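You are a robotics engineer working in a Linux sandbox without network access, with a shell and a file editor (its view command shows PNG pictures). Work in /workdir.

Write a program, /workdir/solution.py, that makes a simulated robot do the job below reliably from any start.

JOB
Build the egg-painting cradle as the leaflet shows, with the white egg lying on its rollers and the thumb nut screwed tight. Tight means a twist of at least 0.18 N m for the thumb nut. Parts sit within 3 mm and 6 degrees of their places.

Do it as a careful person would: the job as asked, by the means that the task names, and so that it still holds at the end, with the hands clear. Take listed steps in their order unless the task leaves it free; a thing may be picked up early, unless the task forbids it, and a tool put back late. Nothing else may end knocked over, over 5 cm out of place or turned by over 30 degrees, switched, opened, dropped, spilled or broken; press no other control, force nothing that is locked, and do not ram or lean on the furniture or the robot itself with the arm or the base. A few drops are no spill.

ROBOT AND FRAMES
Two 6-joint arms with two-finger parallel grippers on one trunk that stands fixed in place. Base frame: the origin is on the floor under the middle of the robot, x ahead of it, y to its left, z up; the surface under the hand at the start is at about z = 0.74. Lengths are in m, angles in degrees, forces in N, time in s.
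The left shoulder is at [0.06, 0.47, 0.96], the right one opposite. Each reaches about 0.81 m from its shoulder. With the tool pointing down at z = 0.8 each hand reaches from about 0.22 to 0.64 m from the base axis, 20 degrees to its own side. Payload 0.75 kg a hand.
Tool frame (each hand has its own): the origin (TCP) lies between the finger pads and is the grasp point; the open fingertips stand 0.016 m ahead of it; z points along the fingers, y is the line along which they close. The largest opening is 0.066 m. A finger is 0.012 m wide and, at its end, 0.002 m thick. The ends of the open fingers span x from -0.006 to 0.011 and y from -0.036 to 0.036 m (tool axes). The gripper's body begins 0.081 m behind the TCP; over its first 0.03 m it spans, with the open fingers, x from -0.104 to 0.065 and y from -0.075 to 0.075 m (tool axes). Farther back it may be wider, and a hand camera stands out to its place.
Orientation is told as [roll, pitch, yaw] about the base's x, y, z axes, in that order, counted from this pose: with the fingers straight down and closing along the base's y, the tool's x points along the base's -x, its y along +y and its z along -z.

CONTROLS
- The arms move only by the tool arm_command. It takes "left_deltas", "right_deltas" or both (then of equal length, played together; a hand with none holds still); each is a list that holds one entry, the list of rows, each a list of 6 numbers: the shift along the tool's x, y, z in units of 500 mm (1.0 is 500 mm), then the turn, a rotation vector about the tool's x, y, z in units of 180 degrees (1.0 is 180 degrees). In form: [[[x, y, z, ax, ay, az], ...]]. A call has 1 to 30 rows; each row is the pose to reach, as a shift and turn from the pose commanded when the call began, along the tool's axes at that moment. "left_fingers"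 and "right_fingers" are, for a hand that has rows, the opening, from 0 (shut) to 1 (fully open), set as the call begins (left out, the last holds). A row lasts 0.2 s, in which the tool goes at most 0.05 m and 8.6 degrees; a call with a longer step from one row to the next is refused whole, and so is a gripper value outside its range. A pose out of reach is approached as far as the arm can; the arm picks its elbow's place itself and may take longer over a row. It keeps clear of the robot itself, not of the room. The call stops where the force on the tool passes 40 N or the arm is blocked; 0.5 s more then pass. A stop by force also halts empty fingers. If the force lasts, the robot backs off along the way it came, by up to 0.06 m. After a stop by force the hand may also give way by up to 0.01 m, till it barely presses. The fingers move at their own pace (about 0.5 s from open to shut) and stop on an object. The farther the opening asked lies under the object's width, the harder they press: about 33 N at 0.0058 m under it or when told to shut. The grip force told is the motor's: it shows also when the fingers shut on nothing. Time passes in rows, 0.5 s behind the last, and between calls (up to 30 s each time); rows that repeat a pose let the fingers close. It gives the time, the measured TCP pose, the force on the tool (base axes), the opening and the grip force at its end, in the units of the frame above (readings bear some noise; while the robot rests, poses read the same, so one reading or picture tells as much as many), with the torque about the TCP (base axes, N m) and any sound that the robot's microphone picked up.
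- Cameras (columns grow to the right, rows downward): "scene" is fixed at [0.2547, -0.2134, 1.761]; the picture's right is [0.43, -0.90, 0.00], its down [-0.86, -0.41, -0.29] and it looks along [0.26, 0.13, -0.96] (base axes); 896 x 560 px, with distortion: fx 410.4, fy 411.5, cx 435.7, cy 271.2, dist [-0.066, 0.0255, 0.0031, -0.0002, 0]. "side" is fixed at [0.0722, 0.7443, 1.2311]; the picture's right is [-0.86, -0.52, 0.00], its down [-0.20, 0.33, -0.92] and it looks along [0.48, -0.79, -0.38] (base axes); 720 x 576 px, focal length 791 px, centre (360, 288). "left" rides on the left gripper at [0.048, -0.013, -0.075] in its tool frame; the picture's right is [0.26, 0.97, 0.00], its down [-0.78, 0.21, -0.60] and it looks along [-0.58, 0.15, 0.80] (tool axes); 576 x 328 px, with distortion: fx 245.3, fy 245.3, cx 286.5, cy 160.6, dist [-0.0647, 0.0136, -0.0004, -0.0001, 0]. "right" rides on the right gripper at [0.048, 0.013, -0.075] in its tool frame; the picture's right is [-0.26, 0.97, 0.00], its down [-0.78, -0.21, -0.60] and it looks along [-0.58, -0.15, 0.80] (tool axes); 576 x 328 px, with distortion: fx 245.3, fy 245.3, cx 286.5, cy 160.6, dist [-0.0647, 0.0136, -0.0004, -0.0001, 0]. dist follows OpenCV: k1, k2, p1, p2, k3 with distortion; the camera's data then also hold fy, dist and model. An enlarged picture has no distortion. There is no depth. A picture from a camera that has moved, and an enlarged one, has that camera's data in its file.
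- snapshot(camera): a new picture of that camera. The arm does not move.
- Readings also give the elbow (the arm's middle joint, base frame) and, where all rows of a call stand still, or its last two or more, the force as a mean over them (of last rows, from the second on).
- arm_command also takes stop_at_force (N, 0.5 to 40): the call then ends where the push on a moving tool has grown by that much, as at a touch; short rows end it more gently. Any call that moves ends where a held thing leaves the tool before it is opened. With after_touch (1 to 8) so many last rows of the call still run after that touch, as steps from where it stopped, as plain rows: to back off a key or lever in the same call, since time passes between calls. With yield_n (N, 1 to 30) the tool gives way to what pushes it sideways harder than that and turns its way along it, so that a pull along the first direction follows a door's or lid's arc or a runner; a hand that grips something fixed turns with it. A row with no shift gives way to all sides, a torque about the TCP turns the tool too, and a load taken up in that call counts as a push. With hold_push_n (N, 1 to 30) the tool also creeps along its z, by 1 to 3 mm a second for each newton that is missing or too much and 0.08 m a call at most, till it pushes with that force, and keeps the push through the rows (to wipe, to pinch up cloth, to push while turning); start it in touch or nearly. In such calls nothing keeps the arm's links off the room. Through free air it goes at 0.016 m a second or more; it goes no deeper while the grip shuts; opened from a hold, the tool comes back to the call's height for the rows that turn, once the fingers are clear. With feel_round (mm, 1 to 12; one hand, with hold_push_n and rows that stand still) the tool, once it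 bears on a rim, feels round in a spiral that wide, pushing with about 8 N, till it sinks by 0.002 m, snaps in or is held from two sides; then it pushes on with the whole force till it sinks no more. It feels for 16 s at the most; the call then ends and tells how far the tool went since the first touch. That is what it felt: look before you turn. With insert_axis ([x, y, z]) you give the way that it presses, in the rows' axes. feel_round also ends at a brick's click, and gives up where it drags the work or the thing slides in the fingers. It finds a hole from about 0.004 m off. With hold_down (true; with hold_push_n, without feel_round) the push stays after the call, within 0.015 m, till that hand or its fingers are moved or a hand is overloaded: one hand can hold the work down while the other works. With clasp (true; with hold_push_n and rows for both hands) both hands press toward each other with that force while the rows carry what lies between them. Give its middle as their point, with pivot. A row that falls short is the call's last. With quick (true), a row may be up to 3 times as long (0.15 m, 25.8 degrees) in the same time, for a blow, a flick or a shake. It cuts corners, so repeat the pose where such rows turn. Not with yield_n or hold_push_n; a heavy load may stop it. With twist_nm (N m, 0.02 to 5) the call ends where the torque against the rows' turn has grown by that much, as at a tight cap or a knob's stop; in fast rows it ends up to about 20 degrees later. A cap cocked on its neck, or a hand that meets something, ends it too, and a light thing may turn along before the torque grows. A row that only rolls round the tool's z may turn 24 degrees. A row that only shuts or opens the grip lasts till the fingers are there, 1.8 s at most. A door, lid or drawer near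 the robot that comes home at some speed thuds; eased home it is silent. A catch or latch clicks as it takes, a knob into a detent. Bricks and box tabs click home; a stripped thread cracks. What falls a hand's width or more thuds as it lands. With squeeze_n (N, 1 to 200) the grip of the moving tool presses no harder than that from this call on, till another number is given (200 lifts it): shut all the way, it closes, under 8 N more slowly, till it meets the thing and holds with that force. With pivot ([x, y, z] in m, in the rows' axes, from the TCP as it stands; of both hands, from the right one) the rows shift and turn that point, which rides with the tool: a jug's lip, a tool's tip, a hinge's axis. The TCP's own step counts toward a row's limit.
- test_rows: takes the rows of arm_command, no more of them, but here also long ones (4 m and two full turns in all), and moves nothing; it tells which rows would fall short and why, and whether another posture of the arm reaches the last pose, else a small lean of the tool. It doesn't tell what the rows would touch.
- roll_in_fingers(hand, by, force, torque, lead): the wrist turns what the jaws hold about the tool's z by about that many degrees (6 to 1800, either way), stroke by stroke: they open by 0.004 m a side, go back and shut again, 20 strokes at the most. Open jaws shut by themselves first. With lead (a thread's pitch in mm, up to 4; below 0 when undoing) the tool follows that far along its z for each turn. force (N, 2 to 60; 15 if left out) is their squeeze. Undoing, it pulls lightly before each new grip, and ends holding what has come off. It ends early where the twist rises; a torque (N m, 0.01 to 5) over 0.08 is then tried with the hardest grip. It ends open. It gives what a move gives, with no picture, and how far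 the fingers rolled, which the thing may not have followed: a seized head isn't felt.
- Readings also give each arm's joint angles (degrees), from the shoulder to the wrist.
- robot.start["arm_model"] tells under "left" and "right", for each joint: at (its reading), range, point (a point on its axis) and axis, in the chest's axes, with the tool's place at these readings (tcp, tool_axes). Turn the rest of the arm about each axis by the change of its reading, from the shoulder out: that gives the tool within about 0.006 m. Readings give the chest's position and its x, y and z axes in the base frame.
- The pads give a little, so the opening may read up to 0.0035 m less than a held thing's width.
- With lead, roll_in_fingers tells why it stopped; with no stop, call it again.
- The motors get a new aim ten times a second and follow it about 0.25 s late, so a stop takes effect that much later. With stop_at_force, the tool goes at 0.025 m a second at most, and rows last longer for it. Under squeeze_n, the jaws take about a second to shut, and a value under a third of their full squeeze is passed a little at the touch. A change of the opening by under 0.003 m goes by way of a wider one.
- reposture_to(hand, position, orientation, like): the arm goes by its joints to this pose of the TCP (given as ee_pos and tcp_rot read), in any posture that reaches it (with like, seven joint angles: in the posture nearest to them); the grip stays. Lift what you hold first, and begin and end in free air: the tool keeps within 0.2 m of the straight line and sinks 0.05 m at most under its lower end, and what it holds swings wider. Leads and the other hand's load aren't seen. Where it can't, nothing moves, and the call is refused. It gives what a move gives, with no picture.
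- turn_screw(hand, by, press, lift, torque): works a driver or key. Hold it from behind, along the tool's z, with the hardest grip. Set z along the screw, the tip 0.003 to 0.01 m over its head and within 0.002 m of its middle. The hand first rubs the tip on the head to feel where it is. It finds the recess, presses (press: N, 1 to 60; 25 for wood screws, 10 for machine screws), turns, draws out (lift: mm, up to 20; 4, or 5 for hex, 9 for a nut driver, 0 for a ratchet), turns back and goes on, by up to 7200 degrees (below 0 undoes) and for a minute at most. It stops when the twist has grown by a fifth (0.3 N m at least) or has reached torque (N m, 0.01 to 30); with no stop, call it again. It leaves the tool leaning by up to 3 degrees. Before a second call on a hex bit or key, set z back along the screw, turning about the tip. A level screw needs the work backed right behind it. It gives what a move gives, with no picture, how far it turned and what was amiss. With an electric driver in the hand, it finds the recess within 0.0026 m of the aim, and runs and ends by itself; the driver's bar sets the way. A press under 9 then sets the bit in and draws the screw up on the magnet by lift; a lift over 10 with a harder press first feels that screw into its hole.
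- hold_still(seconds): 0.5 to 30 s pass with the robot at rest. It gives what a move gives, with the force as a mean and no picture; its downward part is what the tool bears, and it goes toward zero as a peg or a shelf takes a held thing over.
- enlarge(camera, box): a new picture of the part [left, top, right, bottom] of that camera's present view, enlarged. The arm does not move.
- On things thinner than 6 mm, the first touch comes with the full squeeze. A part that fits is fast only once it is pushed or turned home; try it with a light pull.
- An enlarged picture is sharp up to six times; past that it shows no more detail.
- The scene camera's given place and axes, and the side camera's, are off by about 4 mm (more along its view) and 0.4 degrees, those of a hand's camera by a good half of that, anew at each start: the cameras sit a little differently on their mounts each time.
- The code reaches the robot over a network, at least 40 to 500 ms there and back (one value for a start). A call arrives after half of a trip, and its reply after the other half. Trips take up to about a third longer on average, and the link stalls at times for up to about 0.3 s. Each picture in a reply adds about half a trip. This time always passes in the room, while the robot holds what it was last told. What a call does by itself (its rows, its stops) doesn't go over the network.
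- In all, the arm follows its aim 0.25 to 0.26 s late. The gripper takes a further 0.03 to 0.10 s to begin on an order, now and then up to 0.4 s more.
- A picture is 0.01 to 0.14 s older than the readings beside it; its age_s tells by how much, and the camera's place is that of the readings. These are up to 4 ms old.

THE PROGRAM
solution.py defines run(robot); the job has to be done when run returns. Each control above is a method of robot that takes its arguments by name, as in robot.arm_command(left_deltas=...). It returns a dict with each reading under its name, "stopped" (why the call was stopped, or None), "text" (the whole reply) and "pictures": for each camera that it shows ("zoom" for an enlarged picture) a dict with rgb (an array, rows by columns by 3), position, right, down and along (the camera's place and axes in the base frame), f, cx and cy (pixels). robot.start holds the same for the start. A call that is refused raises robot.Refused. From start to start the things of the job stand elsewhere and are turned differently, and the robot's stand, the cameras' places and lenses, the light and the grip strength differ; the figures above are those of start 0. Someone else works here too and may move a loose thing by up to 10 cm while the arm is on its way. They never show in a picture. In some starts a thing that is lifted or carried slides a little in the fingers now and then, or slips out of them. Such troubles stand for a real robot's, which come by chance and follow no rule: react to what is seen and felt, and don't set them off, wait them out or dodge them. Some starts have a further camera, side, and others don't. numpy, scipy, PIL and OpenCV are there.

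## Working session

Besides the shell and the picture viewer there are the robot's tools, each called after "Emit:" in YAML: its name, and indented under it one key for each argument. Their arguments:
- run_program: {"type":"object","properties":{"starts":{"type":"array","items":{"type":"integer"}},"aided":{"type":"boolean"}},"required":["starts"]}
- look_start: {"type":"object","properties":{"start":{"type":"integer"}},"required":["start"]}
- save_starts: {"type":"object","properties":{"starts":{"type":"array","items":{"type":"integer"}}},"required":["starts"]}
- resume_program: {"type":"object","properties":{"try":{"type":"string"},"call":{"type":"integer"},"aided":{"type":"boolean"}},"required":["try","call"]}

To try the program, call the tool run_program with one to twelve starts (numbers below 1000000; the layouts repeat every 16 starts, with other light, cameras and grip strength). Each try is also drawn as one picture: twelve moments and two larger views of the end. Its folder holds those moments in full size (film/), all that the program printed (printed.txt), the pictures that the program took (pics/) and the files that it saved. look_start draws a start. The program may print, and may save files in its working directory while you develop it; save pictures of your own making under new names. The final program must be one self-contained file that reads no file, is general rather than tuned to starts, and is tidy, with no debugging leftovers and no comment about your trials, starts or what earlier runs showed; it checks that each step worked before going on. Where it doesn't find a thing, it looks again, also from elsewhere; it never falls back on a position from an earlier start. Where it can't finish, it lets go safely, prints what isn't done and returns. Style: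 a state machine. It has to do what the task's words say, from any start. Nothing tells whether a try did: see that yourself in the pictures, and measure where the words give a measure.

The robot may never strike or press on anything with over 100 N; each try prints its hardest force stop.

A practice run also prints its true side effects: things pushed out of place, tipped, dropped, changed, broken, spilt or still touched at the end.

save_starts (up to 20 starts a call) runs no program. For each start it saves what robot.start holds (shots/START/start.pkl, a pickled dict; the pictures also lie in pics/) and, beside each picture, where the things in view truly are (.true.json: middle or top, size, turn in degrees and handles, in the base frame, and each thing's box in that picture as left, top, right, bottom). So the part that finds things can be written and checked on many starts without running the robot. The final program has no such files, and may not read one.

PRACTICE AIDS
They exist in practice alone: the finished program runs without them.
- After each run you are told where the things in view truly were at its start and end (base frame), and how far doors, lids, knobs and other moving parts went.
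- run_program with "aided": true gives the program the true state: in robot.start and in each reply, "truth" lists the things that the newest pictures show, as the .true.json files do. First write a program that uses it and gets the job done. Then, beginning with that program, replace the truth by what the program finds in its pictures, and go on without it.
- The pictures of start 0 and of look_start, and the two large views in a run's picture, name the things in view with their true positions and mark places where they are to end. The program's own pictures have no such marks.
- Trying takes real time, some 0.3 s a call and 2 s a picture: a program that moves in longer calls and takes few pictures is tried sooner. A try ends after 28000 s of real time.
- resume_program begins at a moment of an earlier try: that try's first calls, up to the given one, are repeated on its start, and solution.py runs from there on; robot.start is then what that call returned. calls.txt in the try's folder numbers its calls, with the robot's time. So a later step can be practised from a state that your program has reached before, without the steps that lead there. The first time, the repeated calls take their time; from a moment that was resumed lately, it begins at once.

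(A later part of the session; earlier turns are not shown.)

```bash
cd /workdir && cat > dev/l.sh <<'E'
# dev/l.sh RUN [grep -v pattern]
d=$(ls -d /workdir/runs/${1/_/_start}* | tail -1)
grep -vE "${2:- move }" $d/log.txt | sed "s/  */ /g; s/\[ /[/g; s/ \]/]/g; s/hand \[[^]]*\]//; s/'size': [^]]*\], //; s/'name': //; s/-0\. /0 /g" | cut -c1-190
E
ls runs | tail -2; bash dev/l.sh 015
```

```text
014_start8
015_start8
0 0 span 76.0 8.0
0 0 0.0 (np.float64(-180.0), np.float64(-180.0))
0 0 0.0 (np.float64(-180.0), np.float64(-180.0))
0 0 4.999999999999992 (np.float64(-180.0), np.float64(-180.0))
0 0 4.999999999999992 (np.float64(-180.0), np.float64(-180.0))
0 0 10.000000000000012 (np.float64(-180.0), np.float64(-180.0))
0 0 10.000000000000012 (np.float64(-180.0), np.float64(-180.0))
0 0 14.999999999999996 (np.float64(-180.0), np.float64(-180.0))
0 0 14.999999999999996 (np.float64(-180.0), np.float64(-180.0))
0 0 19.999999999999993 (np.float64(44.0), np.float64(44.0))
0 0 19.999999999999993 (np.float64(20.0), np.float64(20.0))
0 0 25.000000000000004 (np.float64(76.0), np.float64(12.0))
0 0 25.000000000000004 (np.float64(28.0), np.float64(8.0))
0 0 29.999999999999993 (np.float64(88.0), np.float64(0.0))
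0 0 29.999999999999993 (np.float64(88.0), np.float64(56.0))
0 0 35.000000000000014 (np.float64(92.0), np.float64(-8.0))
0 0 35.000000000000014 (np.float64(32.0), np.float64(-8.0))
0 0 40.00000000000001 (np.float64(96.0), np.float64(-12.0))
0 0 40.00000000000001 (np.float64(36.0), np.float64(-12.0))
0 0 45.00000000000001 (np.float64(100.0), np.float64(-12.0))
0 0 45.00000000000001 (np.float64(36.0), np.float64(-16.0))
0 0 50.00000000000001 (np.float64(32.0), np.float64(-16.0))
0 0 50.00000000000001 (np.float64(32.0), np.float64(-16.0))
0 0 55.00000000000001 (np.float64(104.0), np.float64(60.0))
0 0 55.00000000000001 (np.float64(104.0), np.float64(60.0))
0 0 59.99999999999999 (np.float64(104.0), np.float64(60.0))
0 0 59.99999999999999 (np.float64(104.0), np.float64(60.0))
0 0 65.0 (np.float64(28.0), np.float64(-16.0))
0 0 65.0 (np.float64(28.0), np.float64(-16.0))
0 0 70.0 (np.float64(28.0), np.float64(-16.0))
0 0 70.0 (np.float64(28.0), np.float64(-16.0))
0 0 75.00000000000001 (np.float64(104.0), np.float64(56.0))
0 0 75.00000000000001 (np.float64(104.0), np.float64(56.0))
2 757 at 20 [-1.11 0.27 14.16 -0.24 0.14 0.1]
3 759 at 13 [-0.08 0.26 12.1 -0.12 -0.08 0.04]
8 759 look right  board 0.95 base 0.85 [0.09 -0.02 0.01] thumb nut 0.65 [0.79 0.44 0.98 -0.96 0.42 0.04]
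8 759 off [0.61 0.71 13.08 -1.08 0.34 0.07] vs truth [-0.1 0.55 0.08]
9 766 at 11 [-0.23 -0.02 9.97 -0.04 0.1 -0.16]
10 766 sidepic
11 769 at 7 [0.5 0.37 10.73 0.16 -0.14 0.02]
12 770 at 4 [-0.42 -0.34 6.34 0.05 0.09 0.28]
17 770 look right  board 0.84 base 0.90 [-0.77 -0.92 0.06] thumb nut 0.59 [0.16 -0.17 -0.4 -0.02 0. -0.21]
17 770 off [0.51 0.37 5.94 0.04 0.1 0.01] vs truth [0.02 0.33 -0.06]
18 770 sidepic
18 770 CHECKPOINT on
19 779 turned [0.08 -0.02 5.62 0.29 -0.39 -0.13] [0.16, -0.21, -0.02] {'thumb nut', 'centre': [0.521, -0.022, 0.889], 'yaw': -58.0, 'tilt': 0, 'foot_top_z': [0.882, 0.896]}
20 781 turned [0.92 -0.57 5.57 0.09 -0.17 0.15] [0.05, -0.12, -0.01] {'thumb nut', 'centre': [0.522, -0.022, 0.889], 'yaw': -81.0, 'tilt': 0, 'foot_top_z': [0.882, 0.896]}
21 784 turned [2.83 -1.4 5.62 0.04 -0.32 -0.28] [-0.16, 0.25, -0.14] {'thumb nut', 'centre': [0.523, -0.024, 0.889], 'yaw': -105.0, 'tilt': 0, 'foot_top_z': [0.882, 0.896]}
26 784 look right  board 0.91 base 0.97 [2.01 -1.24 -1.12] thumb nut 0.45 [-0.77 -0.11 -0.14 0.51 -1.02 0.06]
26 784 off [0.04 0.36 5.48 0.54 -1.34 0.9] vs truth [-0.43 0.46 -0.52]
27 784 sidepic
35 797 look right  board 0.82 base 0.89 [0.01 0.01 0.05] thumb nut 0.58 [0.18 -0.05 -0.06 -0.55 1.18 -0.]
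35 797 off [-0.01 0.36 5.81 -0.02 -0.12 0.88] vs truth [0.52 0.49 -0.19]
40 811 turned [0.16 0.94 5.98 0.22 -0.25 -0.19] [0.19, -0.19, -0.07] {'thumb nut', 'centre': [0.524, -0.024, 0.889], 'yaw': -126.0, 'tilt': 0, 'foot_top_z': [0.882, 0.896]}
41 814 turned [1.76 1.1 5.73 0.24 -0.33 -0.15] [0.02, -0.02, 0.0] {'thumb nut', 'centre': [0.525, -0.024, 0.889], 'yaw': -150.0, 'tilt': 0, 'foot_top_z': [0.882, 0.896]}
42 816 turned [2.26 -0.32 6.86 0.15 -0.12 -0.33] [0.1, -0.23, 0.06] {'thumb nut', 'centre': [0.524, -0.026, 0.89], 'yaw': -175.0, 'tilt': 1, 'foot_top_z': [0.882, 0.897]}
47 816 look right  board 0.94 base 0.97 [2.05 -1.88 -1.05] thumb nut 0.12 [-2.67 -1.64 -2.31 0.15 -1.27 0.12]
47 816 off [-2.45 0.51 4.56 0.29 -1.39 0.85] vs truth [-0.87 0.17 -2.44]
55 830 look right  board 0.92 base 0.95 [0.67 0.36 0.07] thumb nut 0.59 [3.94 -0.51 0.55 -0.26 1.64 0.]
55 830 off [0.38 0.2 5.63 0.04 0.4 0.91] vs truth [0.62 0.26 -0.37]
60 844 turned [0.22 0.6 5.59 0.33 -0.2 -0.25] [0.12, -0.07, 0.04] {'thumb nut', 'centre': [0.526, -0.026, 0.889], 'yaw': 165.0, 'tilt': 0, 'foot_top_z': [0.882, 0.896]}
61 847 turned [0.51 0.8 5.52 0.28 -0.31 -0.12] [-0.12, 0.14, -0.03] {'thumb nut', 'centre': [0.526, -0.026, 0.888], 'yaw': 141.0, 'tilt': 0, 'foot_top_z': [0.881, 0.895]}
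62 849 turned [0.94 0.97 5.59 0.33 -0.33 -0.11] [-0.23, -0.07, -0.11] {'thumb nut', 'centre': [0.526, -0.026, 0.888], 'yaw': 117.0, 'tilt': 0, 'foot_top_z': [0.881, 0.895]}
67 849 look right  board 0.91 base 0.98 [0.21 -0.36 -0.33] thumb nut 0.52 [-0.7 -1.8 -0.53 -1.76 -1.4 -0.1]
67 849 off [0.03 -0.3 5.05 -1.44 -1.72 0.13] vs truth [0.48 -0.77 0.05]
75 862 look right  board 0.92 base 0.96 [-0.14 -0.58 -0.13] thumb nut 0.61 [0.41 0.17 0.11 1.53 1.83 -0.01]
75 862 off [0.37 0.18 5.52 0. 0.26 0.24] vs truth [0.67 0.06 0.52]
80 877 turned [0.37 0.04 5.4 0.34 -0.36 0.] [0.02, 0.03, 0.0] {'thumb nut', 'centre': [0.526, -0.027, 0.888], 'yaw': 97.0, 'tilt': 0, 'foot_top_z': [0.881, 0.895]}
81 879 turned [0.82 0.01 4.99 0.11 -0.28 -0.11] [0.23, -0.11, 0.08] {'thumb nut', 'centre': [0.527, -0.027, 0.888], 'yaw': 73.0, 'tilt': 0, 'foot_top_z': [0.881, 0.895]}
82 882 turned [0.87 -0.84 5.59 0.18 -0.36 -0.03] [-0.2, 0.03, -0.1] {'thumb nut', 'centre': [0.526, -0.028, 0.889], 'yaw': 49.0, 'tilt': 0, 'foot_top_z': [0.882, 0.896]}
87 882 look right  board 0.91 base 0.97 [0.31 -0.96 -0.51] thumb nut 0.53 [-0.63 -0.5 -0.64 -1.11 -1.2 -0.05]
87 882 off [-0.06 -0.09 4.94 -0.93 -1.56 0.43] vs truth [0.54 -0.46 -0.06]
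88 882 sidepic
88 882 CHECKPOINT turned
```

```bash
cd /workdir && ls && ls src dev runs && wc -l src/* dev/*.py
```

```text
dev
pics
runs
shots
solution.py
src
start0
dev:
b.sh
ba.py
basic.py
build.py
exp.py
exp_all.py
exp_common.py
exp_plate.py
fake.py
geo.py
hooks.py
kin.py
l.sh
lib.py
mont.py
ov.py
plot.py
truthinit.py

runs:
001_start0
003_start0
004_start0
004_start2
005_start0
005_start2
006_start0
007_start2
007_start5
007_start8
008_start2
008_start5
008_start8
009_start8
010_start0
011_start0
011_start8
012_start0
013_start2
013_start8
014_start8
015_start8

src:
00_head.py
10_geometry.py
20_shapes.py
30_vision.py
40_kinematics.py
50_arm.py
55_parts.py
60_bench.py
70_planning.py
   18 src/00_head.py
  189 src/10_geometry.py
   86 src/20_shapes.py
  212 src/30_vision.py
  100 src/40_kinematics.py
  108 src/50_arm.py
   58 src/55_parts.py
   59 src/60_bench.py
  123 src/70_planning.py
   41 dev/ba.py
   25 dev/basic.py
    4 dev/build.py
   28 dev/exp.py
    4 dev/exp_all.py
   85 dev/exp_common.py
   18 dev/exp_plate.py
    9 dev/fake.py
   35 dev/geo.py
   78 dev/hooks.py
   62 dev/kin.py
   28 dev/lib.py
   14 dev/mont.py
   23 dev/ov.py
   15 dev/plot.py
   13 dev/truthinit.py
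 1435 total
```

```bash
cd /workdir && cat src/00_head.py src/10_geometry.py src/20_shapes.py
```

```text
"""Builds the egg-painting cradle."""

import collections
import copy
import itertools

import cv2
import numpy as np
from scipy.sparse.csgraph import connected_components
from scipy.spatial import ConvexHull
from scipy.spatial.transform import Rotation

COLOURS = {
    "wood": (185, 148, 100), "teal": (68, 112, 116), "blue": (70, 120, 190), "orange": (210, 108, 48),
    "red": (180, 45, 48), "steel": (135, 135, 138), "black": (38, 38, 40), "white": (215, 212, 208),
    "brass": (135, 98, 32), "slot": (62, 44, 26), "unsure": (38, 38, 40),
}
MATERIALS = list(COLOURS)
# ---------------------------------------------------------------- geometry

MM = 0.001
X, Y, Z = np.eye(3)


def unit(v):
    return v / np.maximum(np.linalg.norm(v, axis=-1, keepdims=True), 1e-12)


def pose(position=(0, 0, 0), axes=np.eye(3)):
    """A 4 x 4 matrix. Like the functions that follow, it also takes stacks."""
    T = np.zeros(np.broadcast_shapes(np.shape(position)[:-1], axes.shape[:-2]) + (4, 4))
    T[..., :3, :3], T[..., :3, 3], T[..., 3, 3] = axes, position, 1
    return T


def shift(x=0.0, y=0.0, z=0.0):
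    return pose(np.stack(np.broadcast_arrays(x, y, z), -1))


def turn(axis, degrees):
    a, K = np.radians(degrees)[..., None, None], np.cross(np.eye(3), axis)
    return pose(axes=np.eye(3) + np.sin(a) * K + (1 - np.cos(a)) * (K @ K))


def inverse(T):
    return np.linalg.inv(T)


def apply(T, points):
    return np.asarray(points) @ T[:3, :3].T + T[:3, 3]


def nudged(T, step):
    """T shifted by step[:3] and turned about its own origin by step[3:] (base axes)."""
    step = np.array(step, float)
    return pose(T[..., :3, 3] + step[..., :3], Rotation.from_rotvec(step[..., 3:]).as_matrix() @ T[..., :3, :3])


def difference(A, B):
    """The step for which nudged(B, step) is A."""
    rotation = Rotation.from_matrix(A[..., :3, :3] @ B[..., :3, :3].swapaxes(-1, -2))
    return np.concatenate([A[..., :3, 3] - B[..., :3, 3], rotation.as_rotvec()], -1)


def angle_between(a, b):
    return float(np.degrees(np.arccos(np.clip(unit(a) @ unit(b), -1, 1))))


def heading(v):
    return float(np.degrees(np.arctan2(v[1], v[0])))


def spread(mm, degrees, axes=np.eye(3)):
    """Square root of a pose's covariance, from deviations along and about the given axes."""
    deviations = np.r_[np.ones(3) * mm * MM, np.radians(np.ones(3) * degrees)]
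    return np.kron(np.eye(2), axes) * deviations


class Solid:
    """A convex piece of one material, less its convex holes. Corners are given in mm."""

    CREASE = np.cos(np.radians(35))

    def __init__(self, corners, material, holes=()):
        self.material, self.holes = MATERIALS.index(material), holes
        corners = np.asarray(corners, float) * MM
        hull = ConvexHull(corners)
        self.corners = corners[hull.vertices]
        self.centre = (corners.min(0) + corners.max(0)) / 2
        self.radius = np.linalg.norm(corners - self.centre, axis=1).max()
        _, first, plane_of = np.unique(hull.equations.round(5) + 0.0, axis=0,
                                       return_index=True, return_inverse=True)
        self.normals, self.offsets = hull.equations[first, :3], hull.equations[first, 3]
        points, tangents, faces = [], [], []
        for facet, triangle in enumerate(hull.simplices):
            for k, other in enumerate(hull.neighbors[facet]):
                if plane_of[facet] < plane_of[other]:
                    a, b = corners[np.delete(triangle, k)]
                    n = max(1, round(np.linalg.norm(b - a) / MM))
                    points.append(a + np.outer((np.arange(n) + 0.5) / n, b - a))
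                    tangents.append(np.tile((b - a) / n, (n, 1)))
                    faces.append(np.tile([plane_of[facet], plane_of[other]], (n, 1)))
        self.points, self.tangents, self.faces = map(np.vstack, (points, tangents, faces))
        self.sharp = np.prod(self.normals[self.faces], axis=1).sum(1) < self.CREASE
        smooth = np.zeros((len(first),) * 2, bool)
        smooth[tuple(self.faces[~self.sharp].T)] = True
        self.patches = connected_components(smooth, directed=False)[1]

    def edges(self, eye):
        """Points and tangents of the creases and outlines that face the eye."""
        facing = (self.normals @ eye + self.offsets > 0)[self.faces].sum(1)
        chosen = [(self, (facing == 1) | (facing == 2) & self.sharp)]
        chosen += [(hole, hole.sharp) for hole in self.holes]
        return (np.vstack([s.points[m] for s, m in chosen]),
                np.vstack([s.tangents[m] for s, m in chosen]))

    def span(self, eye, rays):
        """Where rays enter and leave the hull, and through which planes."""
        slope = rays @ self.normals.T + 1e-15
        reach = -(self.normals @ eye + self.offsets) / slope
        enter, leave = np.where(slope < 0, reach, -np.inf), np.where(slope > 0, reach, np.inf)
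        return enter.max(1), leave.min(1), enter.argmax(1), leave.argmin(1)

    def cast(self, eye, rays):
        """Distance, material, smooth patch and normal at which each ray meets the solid."""
        near, far, plane, _ = self.span(eye, rays)
        material = np.full(len(rays), self.material)
        patch, normal = self.patches[plane], self.normals[plane]
        for k, hole in enumerate(self.holes):
            enter, leave, _, plane = hole.span(eye, rays)
            m = (enter <= near + 1e-7) & (near < leave)
            near[m], material[m], normal[m] = leave[m], hole.material, -hole.normals[plane[m]]
            patch[m] = 30 * (k + 1) + hole.patches[plane[m]]
        return np.where((near < far - 1e-7) & (near > 0), near, np.inf), material, patch, normal

    def distance(self, points):
        """A lower bound of the distance to the hull; below zero inside."""
        return (points @ self.normals.T + self.offsets).max(-1)


def prism(outline, low, high, axis=2):
    return np.vstack([np.insert(np.asarray(outline, float), axis, end, axis=1) for end in (low, high)])


def box(x, y, z):
    return np.array(list(itertools.product(x, y, z)), float)


def circle(radius, x=0.0, y=0.0, sides=28):
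    a = np.arange(sides) * 2 * np.pi / sides
    return np.c_[x + radius * np.cos(a), y + radius * np.sin(a)]


class Body:
    """A rigid thing: its solids and where it is believed to be."""

    def __init__(self, name, solids, T=np.eye(4)):
        self.name, self.solids, self.T = name, solids, T
        points = np.vstack([s.corners for s in solids] + [s.points for s in solids])
        self.cloud = points[np.unique(np.round(points / (3 * MM)), axis=0, return_index=True)[1]]
        self.middle, self.half = (points.max(0) + points.min(0)) / 2, np.ptp(points, axis=0) / 2
        self.radius = np.linalg.norm(points - self.middle, axis=1).max()

    @property
    def position(self):
        return self.T[:3, 3]

    def at(self, T):
        twin = copy.copy(self)
        twin.T = T
        return twin

    def distance(self, other, most):
        """How near the other's edges come to this body, if nearer than most."""
        T = inverse(self.T) @ other.T
        if (np.abs(apply(T, other.middle) - self.middle) > self.half + other.radius + most).any():
            return most
        points = apply(T, other.cloud)
        points = points[(np.abs(points - self.middle) < self.half + most).all(1)]
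        return min(s.distance(points).min(initial=most) for s in self.solids) if len(points) else most


def gap(these, those, most=10 * MM):
    """The least distance between two sets of bodies, if less than most."""
    for a, b in itertools.product(these, those):
        most = b.distance(a, a.distance(b, most))
    return most


def cast(bodies, eye, rays):
    """Distance, material, patch number and normal of the first surface on each unit ray."""
    n = len(rays)
    near, normal = np.full(n, np.inf), np.tile(Z, (n, 1))
    material, patch = np.full(n, MATERIALS.index("wood")), np.full(n, -1)
    count = itertools.count(step=100)
    for body in bodies:
        R = body.T[:3, :3]
        own_eye, own_rays = (eye - body.position) @ R, rays @ R
        for solid, number in zip(body.solids, count):
            to = solid.centre - own_eye
            close = np.flatnonzero(to @ to - (own_rays @ to) ** 2 < solid.radius ** 2)
            if len(close):
                t, m, p, v = solid.cast(own_eye, own_rays[close])
                first = t < near[close]
                i = close[first]
                near[i], material[i], patch[i], normal[i] = t[first], m[first], number + p[first], v[first] @ R.T
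    return near, material, patch, normal
# ---------------------------------------------------------------- the kit's shapes (mm)
# Board and base: origin on the table, x from the slots toward the post, z up.
# Loose parts: origin in their middle, x along their length.

BOARD_TOP, BASE_TOP, POST_TOP, STUD_TOP = 6, 26, 126, 144
SLOT_X, SLOT_Y, POST_X, NOTCH_X = -15, 50, 32, 17
PLATE_SHOULDER, PLATE_TOP, NOTCH_FLOOR = -17, 29, 17
GUIDE_HOLE_X, FINGERTIP = 10, 17


def rod(radius, start, end, material):
    return Solid(prism(circle(radius), start, end, axis=0), material)


def board_shape():
    rails = [Solid(box((15, 103), (y - 4, y + 4), (BOARD_TOP, 28)), "wood",
                   [Solid(prism([(x - 3, 20), (x + 3, 20), (x + 6, 28), (x - 6, 28)], y - 4, y + 4, axis=1), "wood")
                    for x in (33, 85)]) for y in (-140, -240)]
    return [Solid(box((-120, 120), (-280, 280), (0, BOARD_TOP - 0.005)), "wood"),
            Solid(box((-120, 120), (-280, 280), (BOARD_TOP - 0.005, BOARD_TOP)), "teal"),
            Solid(box((22, 78), (141, 229), (BOARD_TOP, 19.5)), "wood"),
            Solid(box((-82, -38), (157, 213), (BOARD_TOP, 15.5)), "wood",
                  [Solid(box((-74, -46), (165, 205), (7, 15.5)), "wood")])] + rails


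def leaflet_shape():
    """Its origin is the middle of its foot."""
    return [Solid(prism([(0, 0), (135, 265), (193, 0)], -210, 210, axis=1), "unsure")]


def base_shape():
    slots = [Solid(box((SLOT_X - 20.35, SLOT_X + 20.35), (y - 4.33, y + 4.33), (12, BASE_TOP)), "slot")
             for y in (-SLOT_Y, SLOT_Y)]
    tenon = np.vstack([box((-6, 6), (-6, 6), (POST_TOP, 134.5)), box((-5, 5), (-5, 5), (135.5,))]) + POST_X * X
    stud = np.vstack([prism(circle(3, sides=16), 135.5, 143), prism(circle(2, sides=16), 143, STUD_TOP)]) + POST_X * X
    return [Solid(box((-70, 55), (-90, 90), (BOARD_TOP, BASE_TOP)), "wood", slots),
            Solid(box((POST_X - 15, POST_X + 15), (-11, 11), (BASE_TOP, POST_TOP)), "wood"),
            Solid(tenon, "wood"), Solid(stud, "steel")]


def plate_shape():
    outlines = [[(-32, PLATE_SHOULDER), (32, PLATE_SHOULDER), (32, NOTCH_FLOOR), (-32, NOTCH_FLOOR)],
                [(s * x, z) for s in (-1, 1) for x, z in ((13.7, NOTCH_FLOOR), (13.7, 26.6), (11.3, PLATE_TOP))]]
    outlines += [[(s * x, z) for x, z in ((20.3, NOTCH_FLOOR), (32, NOTCH_FLOOR), (32, PLATE_TOP),
                                          (22.7, PLATE_TOP), (20.3, 26.6))] for s in (-1, 1)]
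    return ([Solid(prism(outline, -4, 4, axis=1), "blue") for outline in outlines]
            + [Solid(box((-20, 20), (-4, 4), (-29, PLATE_SHOULDER)), "wood")])


def roller_shape(knob):
    solids = [rod(3, -57, 57, "steel")]
    for s in (-1, 1):
        solids += [rod(11, 11 * s, 17 * s, "black"), rod(6, 57 * s, 61 * s, "steel")]
    if knob:
        solids.append(Solid(np.vstack([prism(circle(11), 63, 74, axis=0), prism(circle(9), 61, 76, axis=0)]), "red"))
    return solids


def egg_shape():
    angles = np.linspace(0.08, np.pi - 0.08, 18)
    return [Solid(np.vstack([np.insert(circle(np.sin(a) * (22 - 1.7 * np.cos(a))), 0, 29 * np.cos(a), axis=1)
                             for a in angles]), "white")]


def guide_shape():
    outline = np.vstack([circle(r, x, s * (12 - r)) for r, x in ((11, -39), (5, 45)) for s in (-1, 1)])
    square = box((-6.3, 6.3), (-6.3, 6.3), (-5, 5)) + GUIDE_HOLE_X * X
    return [Solid(prism(outline, -5, 5), "orange", [Solid(square, "slot"), Solid(prism(circle(5, -37), -5, 5), "slot")])]


def nut_shape():
    return [Solid(prism(circle(14), -3, 7), "brass", [Solid(prism(circle(3.3, sides=16), -3, 7), "slot")]),
            Solid(prism(circle(8), -7, -3), "brass")]


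def finger_shape():
    """In the tool's axes, with y counted outward from the pad."""
    sections = (((-3, 8), 3, FINGERTIP), ((-8, 12), 7, 0), ((-22, 23), 24, -38), ((-27, 29), 27, -50), ((-22, 22), 27, -80))
    return [Solid(np.vstack([box(x, (0, y), (z,)) for x, y, z in sections]), "unsure")]


def palm_shape(camera):
    boxes = (((-33, 30), (-76, 76), (-103, -78)), ((-113, -65), (-22, 22), (-138, -96)),
             ((-70, 0), (-22, 22), (-140, -108)), ((-26, 26), (-30, 30), (-225, -103)))
    lens = apply(camera, box((-10, 10), (-10, 10), (-19, -1)) * MM) / MM
    return [Solid(box(*b), "unsure") for b in boxes] + [Solid(lens, "unsure")]
```

```bash
cd /workdir && cat src/30_vision.py src/40_kinematics.py
```

```text
# ---------------------------------------------------------------- fitting shapes to pictures

def tone(rgb):
    """Two hue figures and a brightness, in units of their usual scatter. Light cancels in differences."""
    mix = np.array([[7, 0, -7], [-5, 10, -5], [0.9, 0.9, 0.9]], np.float32)
    return np.log(np.asarray(rgb, np.float32) + 12) @ mix.T


TONES = tone(list(COLOURS.values()))


def sample(image, uv):
    """Bilinear values at an (a, b, 2) array of pixel places."""
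    return cv2.remap(image, np.ascontiguousarray(uv, np.float32), None, cv2.INTER_LINEAR,
                     borderMode=cv2.BORDER_REPLICATE)


def camera_pose(picture):
    axes = np.array([picture["right"], picture["down"], picture["along"]]).T
    return pose(picture["position"], Rotation.from_matrix(axes).as_matrix())


class View:
    """An enlarged picture (these have no distortion) and where its camera is believed to be."""

    def __init__(self, picture, T):
        self.T, self.f = T, picture["f"]
        self.centre = np.array([picture["cx"], picture["cy"]]) - 0.5
        self.rgb = cv2.GaussianBlur(picture["rgb"].astype(np.float32), (0, 0), 0.7)
        self.tones = tone(self.rgb)
        self.size = np.array(self.rgb.shape[1::-1])

    @property
    def eye(self):
        return self.T[:3, 3]

    def project(self, points):
        p = (points - self.eye) @ self.T[:3, :3]
        return self.f * p[..., :2] / np.maximum(p[..., 2:], 1e-4) + self.centre

    def shows(self, uv, margin=4):
        return ((uv > margin) & (uv < self.size - 1 - margin)).all(-1)

    def rays(self, uv):
        return unit(np.c_[(uv - self.centre) / self.f, np.ones(len(uv))]) @ self.T[:3, :3].T

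    def on_level(self, uv, z):
        rays = self.rays(uv)
        return self.eye + rays * (z - self.eye[2]) / np.minimum(rays[:, 2:], -1e-3)


class Edges:
    """The edge points of some bodies that a view should show, with the colour step expected at each."""

    def __init__(self, view, bodies, others, spacing=4.0):
        self.view, self.bodies = view, bodies
        points, tangents, owner = [], [], []
        for k, body in enumerate(bodies):
            for solid in body.solids:
                p, t = solid.edges(apply(inverse(body.T), view.eye))
                points.append(apply(body.T, p))
                tangents.append(t @ body.T[:3, :3].T)
                owner.append(np.full(len(p), k))
        points, tangents, owner = map(np.concatenate, (points, tangents, owner))
        uv = view.project(points)
        along = view.project(points + tangents) - uv
        run = np.cumsum(np.minimum(np.linalg.norm(along, axis=1), spacing) * view.shows(uv)) // spacing
        i = np.flatnonzero(np.diff(run, prepend=0) > 0)
        scene = list(bodies) + list(others)
        across = unit(along[:, ::-1] * [1, -1])
        offsets = np.array([-0.1, 0.1, -2.0, 2.0])[:, None, None]
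        hits = cast(scene, view.eye, view.rays((uv[i] + offsets * across[i]).reshape(-1, 2)))
        near, material, patch = (h.reshape(4, -1) for h in hits[:3])
        normal = hits[3].reshape(4, -1, 3)
        beyond = near[:2] - np.linalg.norm(points[i] - view.eye, axis=1)
        visible = (beyond.max(0) > -0.5 * MM) & (beyond.min(0) < 0.5 * MM) & (beyond.min(0) > -6 * MM)
        alone = (patch[:2] == patch[2:]).all(0)
        differs = (material[0] != material[1]) | ((normal[0] * normal[1]).sum(1) < Solid.CREASE)
        keep = visible & alone & differs & (material != MATERIALS.index("unsure")).all(0)
        i = i[keep]
        self.points, self.uv, self.across, self.owner = points[i], uv[i], across[i], owner[i]
        self.step = TONES[material[1, keep]] - TONES[material[0, keep]]
        self.contrast = np.linalg.norm(self.step, axis=1)

    def likeness(self, step, i=slice(None)):
        """From 0 to 1: how well colour steps of shape (points, n, 3) agree with the expected ones."""
        contrast = self.contrast[i, None]
        along = np.einsum("pnc,pc->pn", step, unit(self.step[i]))
        size = np.sqrt(np.einsum("pnc,pnc->pn", step, step)) + 1e-6
        border = np.clip(along / (0.6 * contrast + 1e-6), 0, 1) * np.clip(2.5 * along / size - 1.2, 0, 1)
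        fold = 0.4 * np.clip(np.abs(step[..., 2]) / 0.6, 0, 1) * np.clip(2 * np.abs(step[..., 2]) / size - 0.5, 0, 1)
        return np.where(contrast > 0.5, border, fold)

    def match(self, reach):
        """For each point, how far across the picture's edge lies (pixels), and how well it matches."""
        s = np.arange(-reach - 2, reach + 2.01, 0.5)
        line = self.uv[:, None] + s[:, None] * self.across[:, None]
        aside = self.across[:, None, ::-1] * [1, -1]
        rgb = sum(sample(self.view.rgb, line + k * aside) for k in (-1.2, 0, 1.2)) / 3
        tones = tone(rgb)
        like = self.likeness(tones[:, 8:] - tones[:, :-8])
        slope = np.linalg.norm(rgb[:, 5:-1] - rgb[:, 1:-5], axis=2)
        before, here, after = slope[:, :-2], slope[:, 1:-1], slope[:, 2:]
        like *= (here >= before) & (here > after) & (here > 5)
        best = np.arange(len(like)), (like * np.sqrt(here) * np.exp(-(s[4:-4] / reach) ** 2)).argmax(1)
        fine = 0.25 * (after - before)[best] / np.maximum((2 * here - before - after)[best], 1e-3)
        return s[4:-4][best[1]] + np.clip(fine, -0.25, 0.25), like[best]

    def flow(self, unknowns):
        """How the points move in the picture with the unknowns' scaled steps: (points, 2, 6 n)."""
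        R = self.view.T[:3, :3]
        p = (self.points - self.view.eye) @ R
        by_point = (R.T[:2] - p[:, :2, None] / p[:, 2:, None] * R[:, 2]) * self.view.f / p[:, 2:, None]
        columns = []
        for u in unknowns:
            sign = np.array([b in u.riders for b in self.bodies], float)[self.owner] - (self.view in u.riders)
            arm = (self.points - u.T[:3, 3])[:, None]
            columns.append(sign[:, None, None] * np.concatenate([by_point, np.cross(arm, by_point)], 2) @ u.spread)
        return np.concatenate(columns, 2)


class Unknown:
    """A pose to be fitted, how far it may be off, and the bodies and views that move with it."""

    def __init__(self, T, spread_, riders):
        self.T, self.start, self.spread, self.riders = T, T, spread_, riders
        self.x = np.zeros(6)

    def set(self, scaled_step):
        self.x = scaled_step
        T = nudged(self.start, self.spread @ scaled_step)
        change = T @ inverse(self.T)
        for rider in self.riders:
            rider.T = change @ rider.T
        self.T = T


class Fit:
    """Moves the unknowns till the bodies' edges lie on those in the views."""

    PIXEL_NOISE = 0.8

    def __init__(self, views, unknowns, bodies, others=(), search=True):
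        self.views, self.unknowns, self.bodies, self.others = views, unknowns, bodies, others
        self.x = np.concatenate([unknown.x for unknown in unknowns])
        self.covariance = np.eye(len(self.x))
        self.found = dict.fromkeys(bodies, 0)
        self.expected = dict.fromkeys(bodies, 0)
        if search:
            self.search()
        for reach in (5, 3, 2):
            self.refine(reach)

    def edges(self):
        every = [Edges(view, self.bodies, self.others) for view in self.views]
        return [e for e in every if len(e.uv)]

    def move(self, step):
        self.x = self.x + step
        for unknown, x in zip(self.unknowns, self.x.reshape(-1, 6)):
            unknown.set(x)

    def search(self, tries=700):
        """Random search from coarse to fine, for a start from which refining can't go astray."""
        random = np.random.default_rng(0)
        sets = []
        for e in self.edges():
            flow = e.flow(self.unknowns).astype(np.float32)
            i = random.permutation(np.flatnonzero((e.contrast > 0.5) & flow.any((1, 2))))[:260]
            if len(i):
                sets.append((e, i, flow[i]))
        if not sets:
            return
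        x = random.normal(size=(2 * tries, len(self.x)))
        x[0], scatter = 0, 0.45
        for _ in range(5):
            score = -0.5 * ((x + self.x) ** 2).sum(1)
            for e, i, flow in sets:
                width = np.clip(0.6 * scatter * np.linalg.norm(np.einsum("pc,pcx->px", e.across[i], flow), axis=1), 1.5, 9)
                uv = (flow @ x.T.astype(np.float32)).transpose(0, 2, 1) + e.uv[i, None].astype(np.float32)
                half = (e.across[i] * width[:, None])[:, None].astype(np.float32)
                score += 0.5 * e.likeness(sample(e.view.tones, uv + half) - sample(e.view.tones, uv - half), i).sum(0)
            best = x[np.argsort(-score)[:14]]
            x = np.vstack([best, best[random.integers(14, size=tries)] + 0.7 * scatter * random.normal(size=(tries, len(self.x)))])
            scatter *= 0.5
        self.move(best[0])

    def refine(self, reach):
        sets = self.edges()
        if not sets:
            return
        J = np.vstack([np.einsum("pc,pcx->px", e.across, e.flow(self.unknowns)) for e in sets])
        offset, like = np.hstack([e.match(reach) for e in sets])
        step = np.zeros(len(self.x))
        for scale in np.geomspace(reach, 0.5, 6):
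            weight = like / (1 + ((offset - J @ step) / scale) ** 2) ** 2 / self.PIXEL_NOISE ** 2
            self.covariance = np.linalg.inv(J.T * weight @ J + np.eye(len(step)))
            step = self.covariance @ (J.T @ (weight * offset) - self.x)
        self.move(step)
        owner, clear = np.concatenate([e.owner for e in sets]), np.concatenate([e.contrast for e in sets]) > 0.5
        hit = clear & (like > 0.3) & (np.abs(offset - J @ step) < 1.0)
        for k, body in enumerate(self.bodies):
            self.found[body], self.expected[body] = int(hit[owner == k].sum()), int(clear[owner == k].sum())

    def share(self, *bodies):
        """The part of these bodies' expected edge points that was found; few points count for less."""
        bodies = bodies or self.bodies
        return sum(self.found[b] for b in bodies) / (sum(self.expected[b] for b in bodies) + 5)

    def uncertainty(self, unknown):
        k = 6 * self.unknowns.index(unknown)
        return unknown.spread @ self.covariance[k:k + 6, k:k + 6] @ unknown.spread.T
# ---------------------------------------------------------------- an arm's kinematics (degrees)

JOINT_AXES = np.array([Z, Y, Y, Z, Y, Z])
ELBOW_SET, UPPER_ARM, FOREARM, HAND = 0.05955, 0.3, 0.3, 0.1997
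LINKS = shift([0, ELBOW_SET, 0, 0, 0, 0], 0, [0, UPPER_ARM, FOREARM, 0, 0, HAND])


def chain(q):
    """The frames at the links' ends, counted from the shoulder. The last is the tool's."""
    frames = [np.eye(4)]
    for axis, angle, link in zip(JOINT_AXES, np.moveaxis(q, -1, 0), LINKS):
        frames.append(frames[-1] @ turn(axis, angle) @ link)
    return np.stack(frames[1:], -3)


def forward(q):
    return chain(q)[..., -1, :, :]


def jacobian(q):
    """For each joint, the tool's step for one radian."""
    frames = chain(q)
    axes = np.einsum("...jab,jb->...ja", frames[..., :3, :3], JOINT_AXES)
    arms = frames[..., -1:, :3, 3] - (frames @ inverse(LINKS))[..., :3, 3]
    return np.concatenate([np.cross(axes, arms), axes], -1)


def levers(q):
    """The lever that a weight at the tool has on each joint."""
    return -jacobian(q)[..., 2]


def backward(T):
    """The joints for a tool pose, elbow up. Out of reach, the arm is stretched."""
    wrist = T[..., :3, 3] - HAND * T[..., :3, 2]
    upper, lean = np.hypot(ELBOW_SET, UPPER_ARM), np.arctan2(ELBOW_SET, UPPER_ARM)
    bend = np.arccos(np.clip(((wrist ** 2).sum(-1) - upper ** 2 - FOREARM ** 2) / (2 * upper * FOREARM), -1, 1))
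    x, y, z = np.moveaxis(wrist, -1, 0)
    rise = np.arctan2(FOREARM * np.sin(bend), upper + FOREARM * np.cos(bend))
    waist, shoulder, elbow = np.degrees([np.arctan2(y, x), np.arctan2(np.hypot(x, y), z) - rise - lean, bend + lean])
    M = turn(Y, -shoulder - elbow) @ turn(Z, -waist) @ T
    hand = np.degrees([np.arctan2(M[..., 1, 2], M[..., 0, 2]), np.arccos(np.clip(M[..., 2, 2], -1, 1)),
                       np.arctan2(M[..., 2, 1], -M[..., 2, 0])])
    return np.stack([waist, shoulder, elbow, *hand], -1)


class Calibration:
    """Where an arm's tool and camera truly are at given joint readings, learnt from that camera's views."""

    STAND, LENS, MISFIT = spread(7, 0.5), spread(2, 0.25), spread(0.4, 0.08)
    ZEROS, SAG = np.array([0.7, 0.5, 0.5, 3.0, 2.0, 3.0]), np.array([0, 0.4, 0.5, 0.6, 0.6, 0])

    def __init__(self, shoulder, camera):
        self.nominal = shoulder, camera
        self.sightings = []
        self.x, self.covariance = np.zeros(24), np.eye(24)
        self.set(self.x)

    def set(self, x):
        stand, lens, zeros, sag = x.reshape(4, 6)
        self.shoulder, self.camera = nudged(self.nominal[0], self.STAND @ stand), nudged(self.nominal[1], self.LENS @ lens)
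        self.zeros, self.sag = self.ZEROS * zeros, self.SAG * sag

    def tool(self, q):
        return self.shoulder @ forward(q + self.zeros + self.sag * levers(q))

    def joints(self, T):
        q = backward(inverse(self.shoulder) @ T) - self.zeros
        return q - self.sag * levers(q)

    def slopes(self, q):
        """The camera's pose, and how it changes with each unknown figure."""
        poses = []
        for change in np.eye(25, 24) * 0.01:
            self.set(self.x + change)
            poses.append(self.tool(q) @ self.camera)
        return poses[-1], np.stack([difference(T, poses[-1]) for T in poses[:-1]], -1) / 0.01

    def doubt(self, q):
        """The spread of the camera's pose."""
        shoulder, (_, J) = self.shoulder, self.slopes(q)
        self.shoulder = shoulder
        return np.linalg.cholesky(J @ self.covariance @ J.T + 4 * self.MISFIT ** 2)

    def learn(self, q, seen, covariance):
        self.sightings.append((q, seen, inverse(np.linalg.cholesky(covariance + self.MISFIT ** 2))))
        qs, poses, scales = map(np.array, zip(*self.sightings))
        crowd = np.exp(-(np.linalg.norm(qs - qs[:, None], axis=2) / 15) ** 2).sum(1)
        for k in range(3):
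            T, J = self.slopes(qs)
            J, miss = scales @ J, np.einsum("nab,nb->na", scales, difference(poses, T))
            weight = 1 / crowd / (1 + (k > 0) * (miss ** 2).sum(1) / 30)
            self.covariance = inverse(np.einsum("n,nai,naj->ij", weight, J, J) + np.eye(24))
            self.x = self.x + self.covariance @ (np.einsum("n,nai,na->i", weight, J, miss) - self.x)
        self.set(self.x)
        self.anchor(q, seen)

    def anchor(self, q, seen):
        """Takes up what the model misses at this posture."""
        self.shoulder = seen @ inverse(self.tool(q) @ self.camera) @ self.shoulder
```

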